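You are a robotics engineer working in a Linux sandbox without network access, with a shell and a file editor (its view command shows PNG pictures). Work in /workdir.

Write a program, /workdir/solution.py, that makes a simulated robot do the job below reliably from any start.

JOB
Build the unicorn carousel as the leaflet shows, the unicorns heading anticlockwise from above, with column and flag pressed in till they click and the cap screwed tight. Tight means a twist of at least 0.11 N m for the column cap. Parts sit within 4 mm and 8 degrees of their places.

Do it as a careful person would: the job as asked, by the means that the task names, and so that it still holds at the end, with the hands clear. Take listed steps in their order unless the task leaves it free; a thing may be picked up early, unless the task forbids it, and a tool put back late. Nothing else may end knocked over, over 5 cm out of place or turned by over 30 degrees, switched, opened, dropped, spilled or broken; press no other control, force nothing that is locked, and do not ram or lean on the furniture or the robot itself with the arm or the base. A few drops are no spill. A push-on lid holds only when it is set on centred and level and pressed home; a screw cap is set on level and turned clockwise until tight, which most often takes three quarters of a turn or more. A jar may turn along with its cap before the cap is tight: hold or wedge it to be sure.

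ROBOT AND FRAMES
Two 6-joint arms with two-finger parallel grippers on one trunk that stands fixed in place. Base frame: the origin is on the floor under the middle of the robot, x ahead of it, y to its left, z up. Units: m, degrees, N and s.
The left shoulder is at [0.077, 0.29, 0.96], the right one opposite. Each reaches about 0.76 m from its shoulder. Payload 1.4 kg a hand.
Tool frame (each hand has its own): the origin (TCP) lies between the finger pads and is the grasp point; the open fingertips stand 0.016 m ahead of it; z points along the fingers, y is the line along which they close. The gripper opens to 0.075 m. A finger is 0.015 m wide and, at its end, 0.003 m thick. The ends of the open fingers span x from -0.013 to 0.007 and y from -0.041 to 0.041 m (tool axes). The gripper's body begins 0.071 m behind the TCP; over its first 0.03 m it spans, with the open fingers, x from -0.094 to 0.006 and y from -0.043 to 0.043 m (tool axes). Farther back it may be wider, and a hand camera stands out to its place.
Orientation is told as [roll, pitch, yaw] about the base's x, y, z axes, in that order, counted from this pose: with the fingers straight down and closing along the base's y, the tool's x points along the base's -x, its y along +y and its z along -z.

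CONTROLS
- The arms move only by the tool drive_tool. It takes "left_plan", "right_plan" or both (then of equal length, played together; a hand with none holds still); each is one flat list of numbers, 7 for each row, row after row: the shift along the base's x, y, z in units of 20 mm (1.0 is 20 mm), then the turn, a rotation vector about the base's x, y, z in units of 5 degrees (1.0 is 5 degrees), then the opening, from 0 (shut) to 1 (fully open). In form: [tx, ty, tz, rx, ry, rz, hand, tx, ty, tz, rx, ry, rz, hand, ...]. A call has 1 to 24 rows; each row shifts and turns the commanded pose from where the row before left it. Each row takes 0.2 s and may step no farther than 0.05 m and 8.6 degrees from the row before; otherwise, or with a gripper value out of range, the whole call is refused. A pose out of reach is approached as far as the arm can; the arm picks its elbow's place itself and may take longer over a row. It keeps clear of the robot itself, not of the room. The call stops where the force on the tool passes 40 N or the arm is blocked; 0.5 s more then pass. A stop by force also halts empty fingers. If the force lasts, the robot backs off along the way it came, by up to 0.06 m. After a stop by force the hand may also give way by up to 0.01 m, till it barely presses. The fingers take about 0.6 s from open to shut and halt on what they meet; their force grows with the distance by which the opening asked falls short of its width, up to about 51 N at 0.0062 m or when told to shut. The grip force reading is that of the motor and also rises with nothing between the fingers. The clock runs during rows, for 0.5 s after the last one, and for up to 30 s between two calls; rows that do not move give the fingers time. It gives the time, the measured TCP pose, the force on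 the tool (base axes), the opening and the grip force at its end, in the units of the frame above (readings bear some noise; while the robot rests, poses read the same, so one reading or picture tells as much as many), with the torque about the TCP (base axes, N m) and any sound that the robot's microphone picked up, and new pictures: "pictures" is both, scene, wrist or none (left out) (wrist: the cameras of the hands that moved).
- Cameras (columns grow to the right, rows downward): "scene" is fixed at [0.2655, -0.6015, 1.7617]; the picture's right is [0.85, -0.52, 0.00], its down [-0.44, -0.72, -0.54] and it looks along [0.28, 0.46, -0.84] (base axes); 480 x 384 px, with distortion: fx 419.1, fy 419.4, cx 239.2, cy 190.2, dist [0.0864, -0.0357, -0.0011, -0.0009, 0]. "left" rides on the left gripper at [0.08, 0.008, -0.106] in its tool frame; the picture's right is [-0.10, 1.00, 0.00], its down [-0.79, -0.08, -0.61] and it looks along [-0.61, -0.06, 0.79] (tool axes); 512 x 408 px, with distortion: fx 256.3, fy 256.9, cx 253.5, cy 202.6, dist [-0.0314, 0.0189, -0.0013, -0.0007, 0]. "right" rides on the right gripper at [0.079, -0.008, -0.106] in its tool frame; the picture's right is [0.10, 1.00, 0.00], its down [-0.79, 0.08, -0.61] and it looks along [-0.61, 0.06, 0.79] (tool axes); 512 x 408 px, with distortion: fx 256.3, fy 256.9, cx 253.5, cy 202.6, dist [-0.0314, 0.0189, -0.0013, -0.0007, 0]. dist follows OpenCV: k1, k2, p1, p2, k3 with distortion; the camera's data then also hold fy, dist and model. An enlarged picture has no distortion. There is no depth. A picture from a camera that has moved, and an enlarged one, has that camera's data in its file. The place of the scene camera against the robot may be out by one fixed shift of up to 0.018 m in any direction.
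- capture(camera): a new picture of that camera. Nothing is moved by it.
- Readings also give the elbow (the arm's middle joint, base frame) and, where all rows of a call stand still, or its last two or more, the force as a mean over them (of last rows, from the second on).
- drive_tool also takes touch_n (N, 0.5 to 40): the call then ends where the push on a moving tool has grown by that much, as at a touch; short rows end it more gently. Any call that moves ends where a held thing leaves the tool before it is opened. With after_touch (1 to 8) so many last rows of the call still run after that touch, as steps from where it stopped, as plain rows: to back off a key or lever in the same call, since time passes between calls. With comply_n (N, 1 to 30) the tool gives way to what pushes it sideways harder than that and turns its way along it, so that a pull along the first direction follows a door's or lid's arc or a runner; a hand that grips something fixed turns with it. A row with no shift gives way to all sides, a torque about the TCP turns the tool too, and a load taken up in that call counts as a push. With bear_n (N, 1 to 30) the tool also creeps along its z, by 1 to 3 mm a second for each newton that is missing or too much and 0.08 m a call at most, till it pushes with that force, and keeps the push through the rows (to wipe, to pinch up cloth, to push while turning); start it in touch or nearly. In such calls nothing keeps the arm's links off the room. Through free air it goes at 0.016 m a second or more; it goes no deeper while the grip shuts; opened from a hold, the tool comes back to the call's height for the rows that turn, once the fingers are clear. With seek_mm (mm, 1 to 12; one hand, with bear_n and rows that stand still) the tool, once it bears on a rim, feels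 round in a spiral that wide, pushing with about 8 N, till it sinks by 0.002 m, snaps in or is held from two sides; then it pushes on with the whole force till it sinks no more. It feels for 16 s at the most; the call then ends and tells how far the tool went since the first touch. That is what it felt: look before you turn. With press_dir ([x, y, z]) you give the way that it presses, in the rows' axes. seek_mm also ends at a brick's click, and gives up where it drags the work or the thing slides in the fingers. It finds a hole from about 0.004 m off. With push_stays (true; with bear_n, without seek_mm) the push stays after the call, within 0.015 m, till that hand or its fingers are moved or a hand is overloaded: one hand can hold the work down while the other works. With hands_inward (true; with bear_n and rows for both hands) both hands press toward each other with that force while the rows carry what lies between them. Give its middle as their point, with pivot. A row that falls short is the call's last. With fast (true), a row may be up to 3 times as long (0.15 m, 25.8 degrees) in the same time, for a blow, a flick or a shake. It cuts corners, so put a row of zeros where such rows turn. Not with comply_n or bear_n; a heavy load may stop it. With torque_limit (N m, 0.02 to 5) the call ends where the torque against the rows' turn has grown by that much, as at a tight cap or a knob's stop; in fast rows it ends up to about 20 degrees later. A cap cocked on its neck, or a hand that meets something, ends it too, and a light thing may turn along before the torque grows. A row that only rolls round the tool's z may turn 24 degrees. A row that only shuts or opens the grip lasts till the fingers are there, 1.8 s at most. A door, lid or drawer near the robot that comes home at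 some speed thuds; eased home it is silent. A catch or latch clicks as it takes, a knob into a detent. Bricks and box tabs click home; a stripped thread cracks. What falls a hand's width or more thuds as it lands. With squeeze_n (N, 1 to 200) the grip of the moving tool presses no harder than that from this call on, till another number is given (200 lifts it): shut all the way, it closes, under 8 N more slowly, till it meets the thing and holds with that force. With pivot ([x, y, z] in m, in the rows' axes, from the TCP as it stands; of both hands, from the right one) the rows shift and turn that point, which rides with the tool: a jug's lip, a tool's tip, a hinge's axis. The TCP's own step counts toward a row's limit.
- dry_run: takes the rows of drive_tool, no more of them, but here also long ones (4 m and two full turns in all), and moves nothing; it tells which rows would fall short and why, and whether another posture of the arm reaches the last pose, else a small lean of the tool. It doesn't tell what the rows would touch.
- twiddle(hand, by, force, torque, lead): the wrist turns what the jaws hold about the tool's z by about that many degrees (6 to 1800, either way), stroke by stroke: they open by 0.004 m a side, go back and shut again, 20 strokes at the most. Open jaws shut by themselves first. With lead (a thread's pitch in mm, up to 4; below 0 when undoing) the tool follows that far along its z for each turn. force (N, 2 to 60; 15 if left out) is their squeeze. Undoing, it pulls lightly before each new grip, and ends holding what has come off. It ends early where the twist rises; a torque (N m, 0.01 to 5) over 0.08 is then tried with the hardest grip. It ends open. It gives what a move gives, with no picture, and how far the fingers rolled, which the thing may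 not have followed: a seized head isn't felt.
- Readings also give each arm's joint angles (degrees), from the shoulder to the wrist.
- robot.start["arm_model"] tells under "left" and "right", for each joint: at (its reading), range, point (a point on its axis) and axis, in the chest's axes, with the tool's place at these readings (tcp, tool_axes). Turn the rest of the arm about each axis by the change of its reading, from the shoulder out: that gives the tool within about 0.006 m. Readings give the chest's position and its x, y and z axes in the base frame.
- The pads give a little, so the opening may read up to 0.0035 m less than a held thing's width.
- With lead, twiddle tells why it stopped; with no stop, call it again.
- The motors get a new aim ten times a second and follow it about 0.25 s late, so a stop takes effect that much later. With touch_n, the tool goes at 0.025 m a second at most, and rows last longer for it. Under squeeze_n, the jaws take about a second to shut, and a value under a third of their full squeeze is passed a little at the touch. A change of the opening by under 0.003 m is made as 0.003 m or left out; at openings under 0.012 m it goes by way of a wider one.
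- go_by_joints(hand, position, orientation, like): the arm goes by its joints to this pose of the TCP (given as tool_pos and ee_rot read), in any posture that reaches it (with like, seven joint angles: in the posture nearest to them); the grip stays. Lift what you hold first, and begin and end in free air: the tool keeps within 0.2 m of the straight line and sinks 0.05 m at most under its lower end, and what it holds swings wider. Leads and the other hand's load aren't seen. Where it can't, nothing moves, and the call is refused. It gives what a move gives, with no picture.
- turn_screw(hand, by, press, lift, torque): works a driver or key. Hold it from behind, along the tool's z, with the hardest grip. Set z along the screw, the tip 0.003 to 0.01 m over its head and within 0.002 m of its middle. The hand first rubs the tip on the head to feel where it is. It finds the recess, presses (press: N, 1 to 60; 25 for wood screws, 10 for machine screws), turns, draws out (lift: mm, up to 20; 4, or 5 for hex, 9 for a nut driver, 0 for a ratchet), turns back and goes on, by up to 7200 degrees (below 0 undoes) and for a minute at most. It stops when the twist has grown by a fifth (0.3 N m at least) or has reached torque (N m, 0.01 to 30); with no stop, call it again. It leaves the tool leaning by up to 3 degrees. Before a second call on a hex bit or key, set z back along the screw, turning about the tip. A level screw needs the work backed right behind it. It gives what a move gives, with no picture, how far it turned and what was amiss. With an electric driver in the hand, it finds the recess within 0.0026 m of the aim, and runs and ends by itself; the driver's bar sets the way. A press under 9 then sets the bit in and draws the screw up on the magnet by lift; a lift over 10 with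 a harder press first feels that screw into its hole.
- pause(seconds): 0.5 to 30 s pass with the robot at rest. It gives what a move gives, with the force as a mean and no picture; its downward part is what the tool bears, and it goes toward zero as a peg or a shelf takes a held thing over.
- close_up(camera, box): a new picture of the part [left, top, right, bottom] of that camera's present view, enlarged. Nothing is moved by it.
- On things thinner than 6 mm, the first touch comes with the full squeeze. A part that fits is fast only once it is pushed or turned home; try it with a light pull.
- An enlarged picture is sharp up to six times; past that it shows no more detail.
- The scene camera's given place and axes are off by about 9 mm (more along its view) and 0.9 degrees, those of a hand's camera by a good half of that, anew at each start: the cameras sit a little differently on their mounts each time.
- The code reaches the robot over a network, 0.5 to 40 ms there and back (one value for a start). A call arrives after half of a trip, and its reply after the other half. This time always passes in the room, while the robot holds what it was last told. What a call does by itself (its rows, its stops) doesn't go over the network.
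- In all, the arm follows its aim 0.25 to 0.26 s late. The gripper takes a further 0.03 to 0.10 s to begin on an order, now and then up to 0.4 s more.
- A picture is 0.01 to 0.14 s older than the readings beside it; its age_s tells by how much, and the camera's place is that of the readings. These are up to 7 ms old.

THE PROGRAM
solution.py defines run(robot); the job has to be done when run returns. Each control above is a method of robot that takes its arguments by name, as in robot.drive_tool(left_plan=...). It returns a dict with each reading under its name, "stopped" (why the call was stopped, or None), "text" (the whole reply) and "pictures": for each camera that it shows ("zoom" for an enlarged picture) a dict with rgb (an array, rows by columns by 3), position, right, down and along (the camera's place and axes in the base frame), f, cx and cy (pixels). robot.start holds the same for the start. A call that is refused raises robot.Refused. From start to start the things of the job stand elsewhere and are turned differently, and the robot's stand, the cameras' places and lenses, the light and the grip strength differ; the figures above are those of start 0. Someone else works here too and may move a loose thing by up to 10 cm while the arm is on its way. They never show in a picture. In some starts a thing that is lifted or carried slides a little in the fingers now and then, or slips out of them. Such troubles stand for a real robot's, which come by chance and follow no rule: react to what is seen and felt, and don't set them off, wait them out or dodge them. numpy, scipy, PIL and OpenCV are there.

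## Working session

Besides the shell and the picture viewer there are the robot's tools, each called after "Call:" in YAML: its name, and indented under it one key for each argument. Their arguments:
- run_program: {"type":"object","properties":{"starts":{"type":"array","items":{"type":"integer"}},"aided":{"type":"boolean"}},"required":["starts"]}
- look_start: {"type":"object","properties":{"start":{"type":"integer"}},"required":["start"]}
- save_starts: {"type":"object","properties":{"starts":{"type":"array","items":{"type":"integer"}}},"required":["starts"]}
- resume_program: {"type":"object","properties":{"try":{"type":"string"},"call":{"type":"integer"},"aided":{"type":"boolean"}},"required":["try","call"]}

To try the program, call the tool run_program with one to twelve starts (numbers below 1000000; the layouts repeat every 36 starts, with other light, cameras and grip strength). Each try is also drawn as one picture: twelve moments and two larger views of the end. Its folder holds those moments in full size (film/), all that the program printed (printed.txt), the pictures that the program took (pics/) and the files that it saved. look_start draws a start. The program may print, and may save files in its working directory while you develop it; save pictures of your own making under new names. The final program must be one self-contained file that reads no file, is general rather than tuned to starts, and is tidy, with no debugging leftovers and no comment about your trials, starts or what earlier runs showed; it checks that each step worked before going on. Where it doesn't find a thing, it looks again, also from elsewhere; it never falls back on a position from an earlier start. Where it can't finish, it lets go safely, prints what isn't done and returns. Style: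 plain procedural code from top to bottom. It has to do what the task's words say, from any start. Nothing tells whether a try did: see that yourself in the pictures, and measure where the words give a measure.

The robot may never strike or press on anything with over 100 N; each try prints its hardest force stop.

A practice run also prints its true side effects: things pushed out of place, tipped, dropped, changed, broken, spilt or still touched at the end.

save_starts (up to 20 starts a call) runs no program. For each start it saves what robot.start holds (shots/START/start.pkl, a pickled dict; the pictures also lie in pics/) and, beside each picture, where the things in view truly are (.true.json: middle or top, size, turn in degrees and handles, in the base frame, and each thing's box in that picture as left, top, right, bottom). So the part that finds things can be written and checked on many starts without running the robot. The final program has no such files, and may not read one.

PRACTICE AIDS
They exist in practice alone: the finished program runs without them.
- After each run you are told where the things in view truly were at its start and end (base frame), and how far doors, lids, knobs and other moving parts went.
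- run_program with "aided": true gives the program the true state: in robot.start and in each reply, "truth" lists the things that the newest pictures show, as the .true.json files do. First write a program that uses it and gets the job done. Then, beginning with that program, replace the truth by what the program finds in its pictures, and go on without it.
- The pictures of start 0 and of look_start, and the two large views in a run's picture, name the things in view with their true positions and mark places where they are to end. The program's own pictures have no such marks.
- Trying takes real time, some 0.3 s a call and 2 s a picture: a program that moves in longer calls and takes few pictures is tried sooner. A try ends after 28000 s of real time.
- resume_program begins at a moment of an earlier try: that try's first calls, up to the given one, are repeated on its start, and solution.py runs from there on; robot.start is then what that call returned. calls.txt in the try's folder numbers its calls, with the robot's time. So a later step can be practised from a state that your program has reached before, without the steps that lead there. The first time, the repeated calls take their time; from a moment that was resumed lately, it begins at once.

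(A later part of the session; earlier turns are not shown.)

Call:
run_program:
  starts: [38,46,51,54,40,45]

```text
start 38: the program ran to its end; ended at 2976 s after 1444 calls; force stops 0; side effects: none; picture: runs/072_start38/film.png
truly, at the start (base frame, m): carousel base middle [0.52, -0.035, 0.763], turned -87.0 degrees; bearing disc middle [0.347, -0.318, 0.754], turned 87.0 degrees; carousel deck middle [0.591, -0.415, 0.764], turned -108.0 degrees; carousel pole middle [0.424, -0.299, 0.811], turned -87.0 degrees; long straw middle [0.464, -0.149, 0.76], turned -148.0 degrees; foam unicorn middle [0.394, 0.35, 0.779], turned 180.0 degrees; carousel pole middle [0.427, -0.349, 0.811], turned -87.0 degrees; short straw middle [0.298, -0.117, 0.749], turned 7.0 degrees; foam unicorn middle [0.394, 0.3, 0.779], turned -180.0 degrees; carousel pole middle [0.429, -0.399, 0.811], turned -87.0 degrees; long straw middle [0.452, -0.294, 0.769], turned 161.0 degrees; foam unicorn middle [0.394, 0.25, 0.779], turned -180.0 degrees; carousel pole middle [0.431, -0.449, 0.811], turned -87.0 degrees; short straw middle [0.351, -0.19, 0.749], turned -18.0 degrees; foam unicorn middle [0.394, 0.2, 0.779], turned -180.0 degrees; striped canopy middle [0.579, 0.383, 0.774], turned -114.0 degrees
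truly, at the end (base frame, m): carousel base middle [0.535, -0.021, 0.763], turned -87.0 degrees; bearing disc middle [0.534, -0.021, 0.767], turned -47.0 degrees; carousel deck middle [0.534, -0.022, 0.787], turned -13.0 degrees; carousel pole middle [0.52, -0.073, 0.837], turned -28.0 degrees; long straw middle [0.468, -0.145, 0.761], turned -148.0 degrees; foam unicorn middle [0.394, 0.35, 0.779], turned 180.0 degrees; carousel pole middle [0.48, -0.011, 0.837], turned 31.0 degrees; short straw middle [0.298, -0.117, 0.749], turned 7.0 degrees; foam unicorn middle [0.394, 0.3, 0.779], turned -180.0 degrees; carousel pole middle [0.591, -0.036, 0.837], turned 47.0 degrees; long straw middle [0.726, -0.348, 0.745], turned -136.0 degrees; foam unicorn middle [0.394, 0.25, 0.779], turned -180.0 degrees; carousel pole middle [0.418, -0.311, 0.838], turned -143.0 degrees; short straw middle [0.351, -0.19, 0.749], turned -18.0 degrees; foam unicorn middle [0.394, 0.2, 0.779], turned -180.0 degrees; striped canopy middle [0.579, 0.383, 0.774], turned -114.0 degrees
Stopped, because the pole is not to be found. Not done: the poles, the straws, the unicorns, the canopy, the cap, screwing the cap tight, checking the unicorns' headings, the crown, the flag, checking the headings again.

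start 46: the program crashed; ended at 2076 s after 1092 calls; force stops 0; side effects: none; picture: runs/072_start46/film.png
truly, at the start (base frame, m): carousel base middle [0.43, 0.024, 0.763], turned -64.0 degrees; bearing disc middle [0.25, -0.499, 0.75], turned 78.0 degrees; carousel deck middle [0.518, -0.431, 0.764], turned -155.0 degrees; carousel pole middle [0.327, -0.27, 0.811], turned -87.0 degrees; long straw middle [0.46, -0.239, 0.769], turned 82.0 degrees; foam unicorn middle [0.306, 0.441, 0.779], turned 177.0 degrees; carousel pole middle [0.33, -0.32, 0.811], turned -87.0 degrees; short straw middle [0.209, -0.138, 0.749], turned 62.0 degrees; foam unicorn middle [0.304, 0.391, 0.779], turned 177.0 degrees; carousel pole middle [0.333, -0.369, 0.811], turned -87.0 degrees; long straw middle [0.52, -0.242, 0.769], turned 146.0 degrees; foam unicorn middle [0.301, 0.341, 0.779], turned 177.0 degrees; carousel pole middle [0.336, -0.419, 0.811], turned -87.0 degrees; short straw middle [0.374, -0.417, 0.758], turned 144.0 degrees; foam unicorn middle [0.298, 0.292, 0.779], turned 177.0 degrees; striped canopy middle [0.537, 0.401, 0.775], turned -105.0 degrees
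truly, at the end (base frame, m): carousel base middle [0.424, 0.014, 0.763], turned -64.0 degrees; carousel deck middle [0.424, 0.013, 0.787], turned -161.0 degrees; carousel pole middle [0.406, 0.067, 0.837], turned -87.0 degrees; long straw middle [0.371, -0.004, 0.807], turned 93.0 degrees; foam unicorn middle [0.37, -0.005, 0.843], turned -70.0 degrees; carousel pole middle [0.371, -0.005, 0.837], turned -35.0 degrees; short straw middle [0.406, 0.067, 0.796], turned 68.0 degrees; foam unicorn middle [0.404, 0.067, 0.822], turned -163.0 degrees; carousel pole middle [0.477, 0.031, 0.837], turned -94.0 degrees; long straw middle [0.476, 0.032, 0.807], turned 116.0 degrees; foam unicorn middle [0.476, 0.033, 0.843], turned 108.0 degrees; carousel pole middle [0.442, -0.04, 0.837], turned -114.0 degrees; short straw middle [0.441, -0.039, 0.796], turned 124.0 degrees; foam unicorn middle [0.442, -0.039, 0.822], turned 21.0 degrees; striped canopy middle [0.424, 0.014, 0.909], turned -156.0 degrees; roof crown middle [0.272, 0.126, 0.752], turned 143.0 degrees
Traceback (most recent call last):
  File "solution.py", line 3391, in run
    step(*arguments)
    ~~~~^^^^^^^^^^^^
  File "solution.py", line 3019, in check_headings
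    view_unicorns()
    ~~~~~~~~~~~~~^^
  File "solution.py", line 2937, in view_unicorns
    study(pictures, None, None, span)
    ~~~~~^^^^^^^^^^^^^^^^^^^^^^^^^^^^
  File "solution.py", line 2455, in study
    find_poles(pictures, span)
    ~~~~~~~~~~^^^^^^^^^^^^^^^^
  File "solution.py", line 2243, in find_poles
    scores = sum(stem_scores(picture, one, motions) for picture in pictures
  File "solution.py", line 2243, in <genexpr>
    scores = sum(stem_scores(picture, one, motions) for picture in pictures
                 ~~~~~~~~~~~^^^^^^^^^^^^^^^^^^^^^^^
  File "solution.py", line 2277, in stem_scores
    gains = ((along(colour, -0.35) + along(colour, 0.35))
              ~~~~~^^^^^^^^^^^^^^^
  File "solution.py", line 2274, in along
    return sample(image, first[:, None] + parts[:, None] * (last - first)[:, None])
  File "solution.py", line 1043, in sample
    return cv2.remap(image, *spots.astype(np.float32).transpose(2, 0, 1), cv2.INTER_LINEAR,
           ~~~~~~~~~^^^^^^^^^^^^^^^^^^^^^^^^^^^^^^^^^^^^^^^^^^^^^^^^^^^^^^^^^^^^^^^^^^^^^^^
cv2.error: OpenCV(4.12.0) /io/opencv/modules/imgproc/src/imgwarp.cpp:1713: error: (-215:Assertion failed) dst.cols < SHRT_MAX && dst.rows < SHRT_MAX && src.cols < SHRT_MAX && src.rows < SHRT_MAX in function 'remap'

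start 51: the program crashed; ended at 1872 s after 997 calls; force stops 0; side effects: none; picture: runs/072_start51/film.png
truly, at the start (base frame, m): carousel base middle [0.37, 0.115, 0.763], turned -97.0 degrees; bearing disc middle [0.218, -0.126, 0.745], turned 125.0 degrees; carousel deck middle [0.478, -0.298, 0.764], turned -173.0 degrees; carousel pole middle [0.352, -0.088, 0.811], turned -94.0 degrees; long straw middle [0.349, -0.417, 0.76], turned -133.0 degrees; foam unicorn middle [0.294, 0.5, 0.779], turned 180.0 degrees; carousel pole middle [0.349, -0.138, 0.811], turned -94.0 degrees; short straw middle [0.246, 0.065, 0.749], turned -123.0 degrees; foam unicorn middle [0.294, 0.45, 0.779], turned -180.0 degrees; carousel pole middle [0.346, -0.188, 0.811], turned -94.0 degrees; long straw middle [0.331, -0.046, 0.769], turned -139.0 degrees; foam unicorn middle [0.294, 0.4, 0.779], turned -180.0 degrees; carousel pole middle [0.343, -0.237, 0.811], turned -94.0 degrees; short straw middle [0.478, -0.154, 0.758], turned -113.0 degrees; foam unicorn middle [0.294, 0.35, 0.779], turned -180.0 degrees; striped canopy middle [0.449, 0.544, 0.776], turned -172.0 degrees
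truly, at the end (base frame, m): carousel base middle [0.372, 0.117, 0.763], turned -99.0 degrees; carousel deck middle [0.373, 0.117, 0.787], turned 152.0 degrees; carousel pole middle [0.323, 0.143, 0.837], turned -103.0 degrees; long straw middle [0.422, 0.091, 0.807], turned -96.0 degrees; foam unicorn middle [0.323, 0.142, 0.843], turned -118.0 degrees; carousel pole middle [0.422, 0.091, 0.837], turned 168.0 degrees; short straw middle [0.399, 0.166, 0.796], turned -135.0 degrees; foam unicorn middle [0.347, 0.067, 0.822], turned -30.0 degrees; carousel pole middle [0.399, 0.166, 0.837], turned 170.0 degrees; long straw middle [0.323, 0.143, 0.807], turned 95.0 degrees; foam unicorn middle [0.423, 0.092, 0.843], turned 64.0 degrees; carousel pole middle [0.346, 0.068, 0.837], turned -58.0 degrees; short straw middle [0.346, 0.067, 0.796], turned 155.0 degrees; foam unicorn middle [0.398, 0.167, 0.822], turned 153.0 degrees; striped canopy middle [0.372, 0.117, 0.909], turned 79.0 degrees; roof crown middle [0.254, 0.19, 0.752], turned -56.0 degrees
Traceback (most recent call last):
  File "solution.py", line 3391, in run
    step(*arguments)
    ~~~~^^^^^^^^^^^^
  File "solution.py", line 3019, in check_headings
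    view_unicorns()
    ~~~~~~~~~~~~~^^
  File "solution.py", line 2937, in view_unicorns
    study(pictures, None, None, span)
    ~~~~~^^^^^^^^^^^^^^^^^^^^^^^^^^^^
  File "solution.py", line 2455, in study
    find_poles(pictures, span)
    ~~~~~~~~~~^^^^^^^^^^^^^^^^
  File "solution.py", line 2243, in find_poles
    scores = sum(stem_scores(picture, one, motions) for picture in pictures
  File "solution.py", line 2243, in <genexpr>
    scores = sum(stem_scores(picture, one, motions) for picture in pictures
                 ~~~~~~~~~~~^^^^^^^^^^^^^^^^^^^^^^^
  File "solution.py", line 2277, in stem_scores
    gains = ((along(colour, -0.35) + along(colour, 0.35))
              ~~~~~^^^^^^^^^^^^^^^
  File "solution.py", line 2274, in along
    return sample(image, first[:, None] + parts[:, None] * (last - first)[:, None])
  File "solution.py", line 1043, in sample
    return cv2.remap(image, *spots.astype(np.float32).transpose(2, 0, 1), cv2.INTER_LINEAR,
           ~~~~~~~~~^^^^^^^^^^^^^^^^^^^^^^^^^^^^^^^^^^^^^^^^^^^^^^^^^^^^^^^^^^^^^^^^^^^^^^^
cv2.error: OpenCV(4.12.0) /io/opencv/modules/imgproc/src/imgwarp.cpp:1713: error: (-215:Assertion failed) dst.cols < SHRT_MAX && dst.rows < SHRT_MAX && src.cols < SHRT_MAX && src.rows < SHRT_MAX in function 'remap'

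start 54: the program ran to its end; ended at 1521 s after 647 calls; force stops 0; side effects: none; picture: runs/072_start54/film.png
truly, at the start (base frame, m): carousel base middle [0.359, -0.103, 0.763], turned -87.0 degrees; bearing disc middle [0.234, -0.237, 0.745], turned 13.0 degrees; carousel deck middle [0.459, -0.549, 0.763], turned 78.0 degrees; carousel pole middle [0.327, -0.327, 0.811], turned -90.0 degrees; long straw middle [0.254, -0.513, 0.769], turned 34.0 degrees; foam unicorn middle [0.286, 0.291, 0.779], turned 180.0 degrees; carousel pole middle [0.327, -0.377, 0.811], turned -90.0 degrees; short straw middle [0.204, -0.108, 0.749], turned 19.0 degrees; foam unicorn middle [0.286, 0.241, 0.779], turned 180.0 degrees; carousel pole middle [0.327, -0.427, 0.811], turned -90.0 degrees; long straw middle [0.227, -0.469, 0.745], turned -92.0 degrees; foam unicorn middle [0.286, 0.191, 0.779], turned 180.0 degrees; carousel pole middle [0.327, -0.477, 0.811], turned -90.0 degrees; short straw middle [0.413, -0.198, 0.749], turned -96.0 degrees; foam unicorn middle [0.285, 0.141, 0.779], turned 180.0 degrees; striped canopy middle [0.452, 0.316, 0.776], turned -21.0 degrees
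truly, at the end (base frame, m): carousel base middle [0.357, -0.103, 0.763], turned -87.0 degrees; bearing disc middle [0.357, -0.103, 0.767], turned 83.0 degrees; carousel deck middle [0.357, -0.104, 0.787], turned -116.0 degrees; carousel pole middle [0.332, -0.154, 0.837], turned 129.0 degrees; long straw middle [0.382, -0.053, 0.807], turned -169.0 degrees; foam unicorn middle [0.286, 0.291, 0.779], turned 180.0 degrees; short straw middle [0.204, -0.108, 0.749], turned 19.0 degrees; foam unicorn middle [0.286, 0.241, 0.779], turned 180.0 degrees; carousel pole middle [0.409, -0.129, 0.837], turned 120.0 degrees; foam unicorn middle [0.286, 0.191, 0.779], turned 180.0 degrees; short straw middle [0.449, -0.338, 0.758], turned 148.0 degrees; foam unicorn middle [0.285, 0.141, 0.779], turned 180.0 degrees; striped canopy middle [0.452, 0.316, 0.776], turned -21.0 degrees; roof crown middle [0.493, -0.124, 0.752], turned -40.0 degrees; striped column middle [0.357, -0.104, 0.869], turned -47.0 degrees; column cap middle [0.512, -0.015, 0.751], turned -29.0 degrees
Stopped, because the short straw cannot be taken or pushed. Not done: the straws, the unicorns, the canopy, the cap, screwing the cap tight, checking the unicorns' headings, the crown, the flag, checking the headings again.

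start 40: the program crashed; ended at 2264 s after 1135 calls; force stops 0; side effects: none; picture: runs/072_start40/film.png
truly, at the start (base frame, m): carousel base middle [0.495, 0.124, 0.763], turned -85.0 degrees; bearing disc middle [0.742, -0.152, 0.745], turned -168.0 degrees; carousel deck middle [0.525, -0.244, 0.764], turned -93.0 degrees; carousel pole middle [0.414, -0.118, 0.811], turned -93.0 degrees; long straw middle [0.359, 0.144, 0.76], turned -171.0 degrees; foam unicorn middle [0.394, 0.5, 0.779], turned 180.0 degrees; carousel pole middle [0.412, -0.168, 0.811], turned -93.0 degrees; short straw middle [0.636, -0.035, 0.749], turned 151.0 degrees; foam unicorn middle [0.394, 0.45, 0.779], turned -180.0 degrees; carousel pole middle [0.409, -0.218, 0.811], turned -93.0 degrees; long straw middle [0.586, 0.057, 0.76], turned 111.0 degrees; foam unicorn middle [0.394, 0.4, 0.779], turned -180.0 degrees; carousel pole middle [0.407, -0.268, 0.811], turned -93.0 degrees; short straw middle [0.337, -0.349, 0.749], turned -16.0 degrees; foam unicorn middle [0.394, 0.35, 0.779], turned -180.0 degrees; striped canopy middle [0.573, 0.363, 0.777], turned -76.0 degrees
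truly, at the end (base frame, m): carousel base middle [0.498, 0.125, 0.763], turned -86.0 degrees; bearing disc middle [0.498, 0.125, 0.767], turned -159.0 degrees; carousel deck middle [0.498, 0.125, 0.787], turned 35.0 degrees; carousel pole middle [0.531, 0.079, 0.837], turned 111.0 degrees; long straw middle [0.453, 0.091, 0.807], turned -74.0 degrees; foam unicorn middle [0.543, 0.158, 0.843], turned 126.0 degrees; carousel pole middle [0.452, 0.088, 0.837], turned 20.0 degrees; short straw middle [0.531, 0.079, 0.796], turned -50.0 degrees; foam unicorn middle [0.465, 0.17, 0.822], turned -145.0 degrees; carousel pole middle [0.544, 0.157, 0.837], turned 110.0 degrees; long straw middle [0.544, 0.157, 0.807], turned -137.0 degrees; foam unicorn middle [0.453, 0.087, 0.843], turned -55.0 degrees; carousel pole middle [0.466, 0.171, 0.837], turned -10.0 degrees; short straw middle [0.466, 0.171, 0.796], turned 146.0 degrees; foam unicorn middle [0.531, 0.079, 0.822], turned 38.0 degrees; striped canopy middle [0.498, 0.126, 0.909], turned -148.0 degrees
Traceback (most recent call last):
  File "solution.py", line 3391, in run
    step(*arguments)
    ~~~~^^^^^^^^^^^^
  File "solution.py", line 3019, in check_headings
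    view_unicorns()
    ~~~~~~~~~~~~~^^
  File "solution.py", line 2937, in view_unicorns
    study(pictures, None, None, span)
    ~~~~~^^^^^^^^^^^^^^^^^^^^^^^^^^^^
  File "solution.py", line 2455, in study
    find_poles(pictures, span)
    ~~~~~~~~~~^^^^^^^^^^^^^^^^
  File "solution.py", line 2243, in find_poles
    scores = sum(stem_scores(picture, one, motions) for picture in pictures
  File "solution.py", line 2243, in <genexpr>
    scores = sum(stem_scores(picture, one, motions) for picture in pictures
                 ~~~~~~~~~~~^^^^^^^^^^^^^^^^^^^^^^^
  File "solution.py", line 2277, in stem_scores
    gains = ((along(colour, -0.35) + along(colour, 0.35))
              ~~~~~^^^^^^^^^^^^^^^
  File "solution.py", line 2274, in along
    return sample(image, first[:, None] + parts[:, None] * (last - first)[:, None])
  File "solution.py", line 1043, in sample
    return cv2.remap(image, *spots.astype(np.float32).transpose(2, 0, 1), cv2.INTER_LINEAR,
           ~~~~~~~~~^^^^^^^^^^^^^^^^^^^^^^^^^^^^^^^^^^^^^^^^^^^^^^^^^^^^^^^^^^^^^^^^^^^^^^^
cv2.error: OpenCV(4.12.0) /io/opencv/modules/imgproc/src/imgwarp.cpp:1713: error: (-215:Assertion failed) dst.cols < SHRT_MAX && dst.rows < SHRT_MAX && src.cols < SHRT_MAX && src.rows < SHRT_MAX in function 'remap'

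start 45: the program crashed; ended at 1981 s after 1064 calls; force stops 0; side effects: none; picture: runs/072_start45/film.png
truly, at the start (base frame, m): carousel base middle [0.463, -0.008, 0.763], turned -87.0 degrees; bearing disc middle [0.307, -0.078, 0.745], turned 92.0 degrees; carousel deck middle [0.549, -0.417, 0.764], turned 162.0 degrees; carousel pole middle [0.38, -0.256, 0.811], turned -87.0 degrees; long straw middle [0.346, -0.502, 0.76], turned -108.0 degrees; foam unicorn middle [0.344, 0.4, 0.779], turned 180.0 degrees; carousel pole middle [0.383, -0.306, 0.811], turned -87.0 degrees; short straw middle [0.455, -0.257, 0.758], turned 166.0 degrees; foam unicorn middle [0.344, 0.35, 0.779], turned -180.0 degrees; carousel pole middle [0.386, -0.356, 0.811], turned -87.0 degrees; long straw middle [0.27, -0.183, 0.76], turned 172.0 degrees; foam unicorn middle [0.344, 0.3, 0.779], turned -180.0 degrees; carousel pole middle [0.389, -0.406, 0.811], turned -87.0 degrees; short straw middle [0.271, -0.232, 0.749], turned 55.0 degrees; foam unicorn middle [0.344, 0.25, 0.779], turned -180.0 degrees; striped canopy middle [0.538, 0.345, 0.777], turned 116.0 degrees
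truly, at the end (base frame, m): carousel base middle [0.474, -0.004, 0.763], turned -93.0 degrees; carousel deck middle [0.474, -0.004, 0.787], turned -9.0 degrees; carousel pole middle [0.529, -0.014, 0.837], turned 102.0 degrees; long straw middle [0.483, 0.051, 0.807], turned 91.0 degrees; foam unicorn middle [0.482, 0.051, 0.843], turned 173.0 degrees; carousel pole middle [0.466, -0.06, 0.837], turned 115.0 degrees; short straw middle [0.53, -0.013, 0.796], turned -8.0 degrees; foam unicorn middle [0.53, -0.013, 0.822], turned 82.0 degrees; carousel pole middle [0.483, 0.051, 0.837], turned 156.0 degrees; long straw middle [0.466, -0.06, 0.807], turned -45.0 degrees; foam unicorn middle [0.467, -0.06, 0.843], turned -7.0 degrees; carousel pole middle [0.419, 0.004, 0.837], turned 67.0 degrees; short straw middle [0.419, 0.004, 0.796], turned -136.0 degrees; foam unicorn middle [0.419, 0.003, 0.822], turned -98.0 degrees; striped canopy middle [0.474, -0.004, 0.909], turned 20.0 degrees; roof crown middle [0.384, 0.096, 0.752], turned 94.0 degrees
Traceback (most recent call last):
  File "solution.py", line 3391, in run
    step(*arguments)
    ~~~~^^^^^^^^^^^^
  File "solution.py", line 3019, in check_headings
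    view_unicorns()
    ~~~~~~~~~~~~~^^
  File "solution.py", line 2937, in view_unicorns
    study(pictures, None, None, span)
    ~~~~~^^^^^^^^^^^^^^^^^^^^^^^^^^^^
  File "solution.py", line 2455, in study
    find_poles(pictures, span)
    ~~~~~~~~~~^^^^^^^^^^^^^^^^
  File "solution.py", line 2243, in find_poles
    scores = sum(stem_scores(picture, one, motions) for picture in pictures
  File "solution.py", line 2243, in <genexpr>
    scores = sum(stem_scores(picture, one, motions) for picture in pictures
                 ~~~~~~~~~~~^^^^^^^^^^^^^^^^^^^^^^^
  File "solution.py", line 2277, in stem_scores
    gains = ((along(colour, -0.35) + along(colour, 0.35))
              ~~~~~^^^^^^^^^^^^^^^
  File "solution.py", line 2274, in along
    return sample(image, first[:, None] + parts[:, None] * (last - first)[:, None])
  File "solution.py", line 1043, in sample
    return cv2.remap(image, *spots.astype(np.float32).transpose(2, 0, 1), cv2.INTER_LINEAR,
           ~~~~~~~~~^^^^^^^^^^^^^^^^^^^^^^^^^^^^^^^^^^^^^^^^^^^^^^^^^^^^^^^^^^^^^^^^^^^^^^^
cv2.error: OpenCV(4.12.0) /io/opencv/modules/imgproc/src/imgwarp.cpp:1713: error: (-215:Assertion failed) dst.cols < SHRT_MAX && dst.rows < SHRT_MAX && src.cols < SHRT_MAX && src.rows < SHRT_MAX in function 'remap'
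```

```bash
cd /workdir; grep -n "def sample" -A5 src/60_vision.py; for s in 38 46 51 54 40 45; do echo "== $s"; grep -E "PUT|MISHAP|EVENT|TIPPED|LOST|shove" runs/072_start$s/log.txt | cut -c1-150 | awk '/PUT/{printf "%s %s%s %sMB; ", $1,$3,($4=="real"?"":$4),$NF; next}{print ""; print}'; echo; done
```

```text
164:def sample(image, spots):
165-    return cv2.remap(image, *spots.astype(np.float32).transpose(2, 0, 1), cv2.INTER_LINEAR,
166-                     borderMode=cv2.BORDER_REPLICATE)
167-
168-
169-def edge_maps(picture):
== 38
[136|316] disc 684MB; [171|375] deck 684MB; [228|450] column 716MB; 
[361|636] MISHAP the column does not go on

[470|775] EVENT right ['stopped in row 9 (right hand): the arm was blocked; the commanded pose is now the measured one']

[472|775] MISHAP the column does not go home

[495|827] EVENT right ['heard: snap']
[501|831] pole 721MB; [534|887] pole 721MB; [580|968] pole 721MB; 
[589|990] MISHAP the hand is not holding the pole properly
[753|1250] pole 721MB; 
[767|1286] MISHAP the pole is not where it was

[848|1478] MISHAP the pole is not where it was

[929|1679] MISHAP the pole is not to be found

[1015|1893] MISHAP the pole is not to be found

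[1103|2129] MISHAP the pole is not to be found

[1189|2342] MISHAP the pole is not to be found

[1273|2555] MISHAP the pole is not to be found

[1353|2750] MISHAP the pole is not to be found

[1443|2970] MISHAP the pole is not to be found

== 46
[144|352] disc 726MB; [185|419] deck 726MB; [220|471] column 754MB; 
[260|543] MISHAP the way down is out of reach

[268|565] MISHAP the column cannot be put on with this grip

[314|662] EVENT right ['heard: snap']
[320|666] pole 763MB; [361|733] pole 763MB; [396|796] pole 763MB; [439|874] pole 763MB; [487|954] longstraw 763MB; [517|1010] longstraw 763MB; 
[543|1057] EVENT right ['heard: thud']
[546|1059] shortstraw 763MB; 
[574|1111] EVENT left ['heard: thud']
[577|1113] shortstraw 763MB; 
[622|1189] EVENT right ['heard: thud']
[625|1191] whiteunicorn 763MB; [667|1266] whiteunicorn 763MB; [721|1392] purpleunicorn 781MB; [765|1483] purpleunicorn 781MB; [824|1608] canopy 781MB; [852|1665] cap 781MB; 
== 51
[149|376] disc 645MB; [185|438] deck 645MB; [216|488] column 672MB; 
[220|499] MISHAP the column is not where it was

[234|532] MISHAP the column is not where it was

[273|614] EVENT left ['heard: snap']
[279|620] pole 683MB; [307|675] pole 683MB; [340|736] pole 683MB; [374|799] pole 683MB; [451|904] longstraw 683MB; 
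[479|950] EVENT right ['heard: thud']
[482|953] shortstraw 683MB; 
[510|1006] EVENT left ['heard: thud']
[513|1008] shortstraw 683MB; 
[546|1066] EVENT right ['heard: thud']
[549|1068] longstraw 683MB; [587|1128] purpleunicorn 683MB; [627|1192] purpleunicorn 683MB; [672|1276] whiteunicorn 683MB; [715|1354] whiteunicorn 707MB; [764|1460] canopy 707MB; [789|1511] cap 707MB; 
== 54

[178|438] MISHAP the short straw cannot be taken or pushed
[182|447] disc 685MB; [213|497] deck 685MB; 
[224|527] EVENT right ['stopped in row 6 (right hand): the held thing left the tool; the commanded pose is now the measured one']

[224|527] MISHAP the right arm was stopped

[245|578] EVENT right ['stopped in row 6 (right hand): the held thing left the tool; the commanded pose is now the measured one']

[245|578] MISHAP the right arm was stopped
[284|651] column 698MB; 
[312|714] EVENT right ['heard: snap']
[318|720] pole 718MB; [353|788] pole 718MB; [386|844] pole 718MB; [421|906] pole 718MB; [455|972] longstraw 718MB; 
[455|972] MISHAP the long straw cannot be taken or pushed

[468|1027] MISHAP the long straw cannot be taken or pushed

[478|1061] MISHAP the long straw cannot be taken or pushed

[487|1089] shove right 4.6 [ 9.9 26.3 -0.2] [-19.6 -58.6   0. ] [-0.23 -0.67 -0.71] [ 0.  3. 15.  3.  0.] [-15.88  19.83 148.92  14.39  44.77  77.9 ]

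[527|1184] EVENT right ['heard: thud']
[530|1188] longstraw 718MB; [569|1262] shortstraw 718MB; 
[569|1262] MISHAP the short straw cannot be taken or pushed

[580|1298] MISHAP the short straw cannot be taken or pushed

[590|1331] MISHAP the short straw cannot be taken or pushed

[598|1354] MISHAP the short straw cannot be taken or pushed

[606|1380] MISHAP the short straw cannot be taken or pushed

[616|1415] MISHAP the short straw cannot be taken or pushed

[626|1449] MISHAP the short straw cannot be taken or pushed

[636|1478] MISHAP the short straw cannot be taken or pushed

[646|1508] MISHAP the short straw cannot be taken or pushed

== 40
[180|463] disc 661MB; 
[180|463] shove right 13.5 [ 9.8 -0.2 12.6] [-68.    5.6  -9. ] [ 0.76  0.3  -0.58] [12. 12. 12.  0.  0.] [ 13.41  79.53  46.09   0.67  -6.52 -73.38]

[194|510] shove right 5.5 [ 9.  46.1 -0.1] [-14.5 -62.2   0. ] [ 0.49  0.41 -0.77] [ 0. 12. 12. 12. 12.] [ 16.21  71.01  55.19  17.14 -14.74 -85.85]

[241|614] TIPPED share 0.46 colours 0.59 [-4.61 -5.7  -4.64] 31.69

[241|614] MISHAP the disc is not in its place
[248|634] deck 661MB; [304|713] column 698MB; 
[333|774] EVENT right ['heard: snap']

[336|777] MISHAP a straight move is out of reach
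[344|799] pole 717MB; [375|849] pole 717MB; [408|906] pole 717MB; [438|958] pole 717MB; [476|1024] longstraw 717MB; [507|1078] longstraw 717MB; 
[539|1128] EVENT left ['heard: thud']
[542|1131] shortstraw 717MB; [577|1185] shortstraw 717MB; 
[626|1288] EVENT right ['heard: thud']
[629|1290] purpleunicorn 717MB; [670|1361] whiteunicorn 717MB; [717|1442] whiteunicorn 717MB; 
[773|1558] TIPPED share 0.25 colours 0.81 [ 6.91  1.78 -0.83] 32.92

[773|1558] MISHAP the white unicorn is not in its place
[783|1589] purpleunicorn 717MB; 
[828|1683] TIPPED share 0.42 colours 0.00 [ 3.7   2.81 -9.83] 10.36

[828|1683] MISHAP the purple unicorn is not in its place
[836|1708] canopy 717MB; [857|1750] cap 717MB; 
[1036|2077] MISHAP the cap is not where it was

== 45

[165|415] MISHAP the hand is not holding the flag properly
[171|425] disc 684MB; [201|477] deck 684MB; [275|564] column 716MB; 
[323|649] EVENT right ['heard: snap']
[329|654] pole 717MB; [365|715] pole 717MB; [399|770] pole 717MB; [443|844] pole 717MB; [477|906] longstraw 717MB; [516|970] shortstraw 717MB; 
[552|1033] EVENT right ['heard: thud']
[555|1036] longstraw 717MB; 
[579|1084] EVENT right ['heard: thud']
[582|1086] shortstraw 717MB; 
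[616|1149] EVENT left ['heard: thud']
[619|1152] purpleunicorn 717MB; [658|1215] whiteunicorn 717MB; [716|1335] purpleunicorn 717MB; [769|1439] whiteunicorn 717MB; [819|1542] canopy 717MB; [842|1588] cap 717MB; 
```

```bash
cd /workdir; cat src/87_headings.py
```

```text
# ---------------------------------------------------------------------- the unicorns' headings

def view_unicorns():
    """Look under the canopy with both hands and find how far each unicorn is turned on its pole."""
    unicorns, centre = things_of(*UNICORNS), carry(carousel()[0]["pose"], 0.085 * UP)
    points, pictures = np.vstack([carry(one["pose"], COAT * MM) for one in unicorns]), []
    for arm in WORLD["arms"]:
        park(other(arm))
        postures = viewpoints(arm, centre, 0.09, (0.22, 0.4), (0, 22))
        pictures += [snap(arm, centre, 0.1)
                     for _ in tour(arm, postures, points, things_of("column", "canopy"), 2, 0.3)]
    looked(pictures, arm, None, None, 90)  #D
    for span in (90, 6):
        study(pictures, None, None, span)
    for unicorn in unicorns:
        find_heading(pictures, unicorn)


def find_heading(pictures, unicorn):
    """Fit a unicorn from each of the headings at which its outline lies best on the edges."""
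    place, scores = unicorn["carrier"]["pose"] @ shift(*unicorn["seat"][:3, 3]), []
    poses = place @ turn(Z, np.arange(-64, 65, 4) * DEG)
    for unicorn["pose"] in poses:
        edges = []
        for picture in pictures:
            _, spots, normals = drawn(picture, unicorn)
            x, y = np.round(spots).astype(int).T + SLIDE
            edges.extend(edge_maps(picture)[directions(normals), y, x])
        scores.append(sum(edges) / (len(edges) + 20))
    share = refine(unicorn, pictures, poses[np.argsort(scores)[-3:]], 1.5 * MM, (0.7, (2, 2, 5)))
    say("heading", unicorn["kind"], f"share {share:.2f}", unicorn["points"], md(difference(unicorn["pose"], place)))  #D
    if share > 0.5:
        yaw = bearing((inv(place) @ unicorn["pose"])[:3, 0])
        unicorn["seat"] = shift(*unicorn["seat"][:3, 3]) @ turn(Z, yaw)
    ride()


def plan_nudge(unicorn, count=3000):
    """A cost, an arm and a pose in the frame of the unicorn's pole, in which the shut fingertips
    have pushed its head or its tail, whichever stands out, back in line."""
    yaw, fingers = bearing(unicorn["seat"][:3, 0]), hand_balls(0.0)[:2 * len(FINGER)]
    skew, dip, roll = RANDOM.uniform((-35, 0, -112), (35, 35, 112), (count, 3)).T * DEG
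    holds = (shift(-np.sign(yaw) * 17 * MM * np.cos(yaw), 0, unicorn["seat"][2, 3] + 24 * MM)
             @ hand_pose(np.pi / 2 + skew, np.pi / 2 - dip) @ turn(Z, roll) @ shift(z=-14 * MM))
    holds[:, 1, 3] -= (carry(holds, fingers[:, :3])[..., 1] + fingers[:, 3]).max(1) + 5.6 * MM
    tools, best = unicorn["carrier"]["pose"] @ holds, (np.inf, None, None)
    for arm in WORLD["arms"]:
        joints = solve_joints(arm["root"], tools)
        costs = awkwardness(joints) + abs(skew)
        good = cheapest(costs + RANDOM.uniform(0, 1, count), 500)
        others = all_but(unicorn, unicorn["carrier"])
        costs = costs[good] + crowding(arm, joints[good], 0.0, others)
        for i in cheapest(costs, 5):
            if costs[i] < best[0] and way_out(arm, tools[good[i]], 0, WORLD["things"]) is not None:
                best = (costs[i], arm, holds[good[i]])
    return best


def nudge(unicorn, arm, hold):
    pole = unicorn["carrier"]
    park(other(arm))
    approach(arm, pole["pose"] @ hold, 0.0, 10)
    before = unicorn["pose"]
    share = refine(unicorn, [snap(arm, middle_of(unicorn), 0.07)], [before], 5 * MM, (2.5, 1.5))
    say("nudge", arm["side"], f"share {share:.2f}", md(difference(unicorn["pose"], before)))  #D
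    tool = shift(*(unicorn["pose"] - before)[:3, 3] * (share > 0.45)) @ pole["pose"] @ hold
    glide(arm, tool, 0.005)
    settle(arm, tool, 14 * MM * UP, gauge_for(0.8, 3), 2)
    say("  nudged", md(difference(tool_now(arm), tool)), arm["wrench"])  #D
    draw_back(arm, WORLD["things"])
    set_jaws(arm, 0.04)


def line_up(unicorn):
    """Nudge a unicorn back in line or, while the cap is free, spin it to where that can be done."""
    options = []
    for spin in [0] if things_of("crown")[0]["placed"] else np.arange(-150, 181, 30) * DEG:
        spin_model(spin)
        cost, arm, hold = plan_nudge(unicorn)
        options.append((cost + 2 * (abs(spin) > DEG) + abs(spin) / np.pi, spin, arm, hold))
        spin_model(-spin)
    cost, spin, arm, hold = min(options, key=lambda option: option[0])
    say("line up", unicorn["kind"], f"{cost:.1f}", dg(spin), np.array([one[0] for one in options]))  #D
    if arm is None:
        raise Trouble("a unicorn that has turned is out of reach")
    if abs(spin) > DEG:
        spin_deck(spin)
    else:
        nudge(unicorn, arm, hold)


def check_headings():
    """The unicorns sit loosely, so the work on the carousel may have turned some of them."""
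    for _ in range(8):
        try:
            view_unicorns()
            unicorn = min(things_of(*UNICORNS), key=lambda one: one["seat"][0, 0])
            if unicorn["seat"][0, 0] > np.cos(5 * DEG):
                return
            line_up(unicorn)
        except Trouble as trouble:
            say("MISHAP", trouble)  #D
            free_hands()
    if things_of("flag")[0]["placed"]:
        raise Trouble("a unicorn stays out of line")
```

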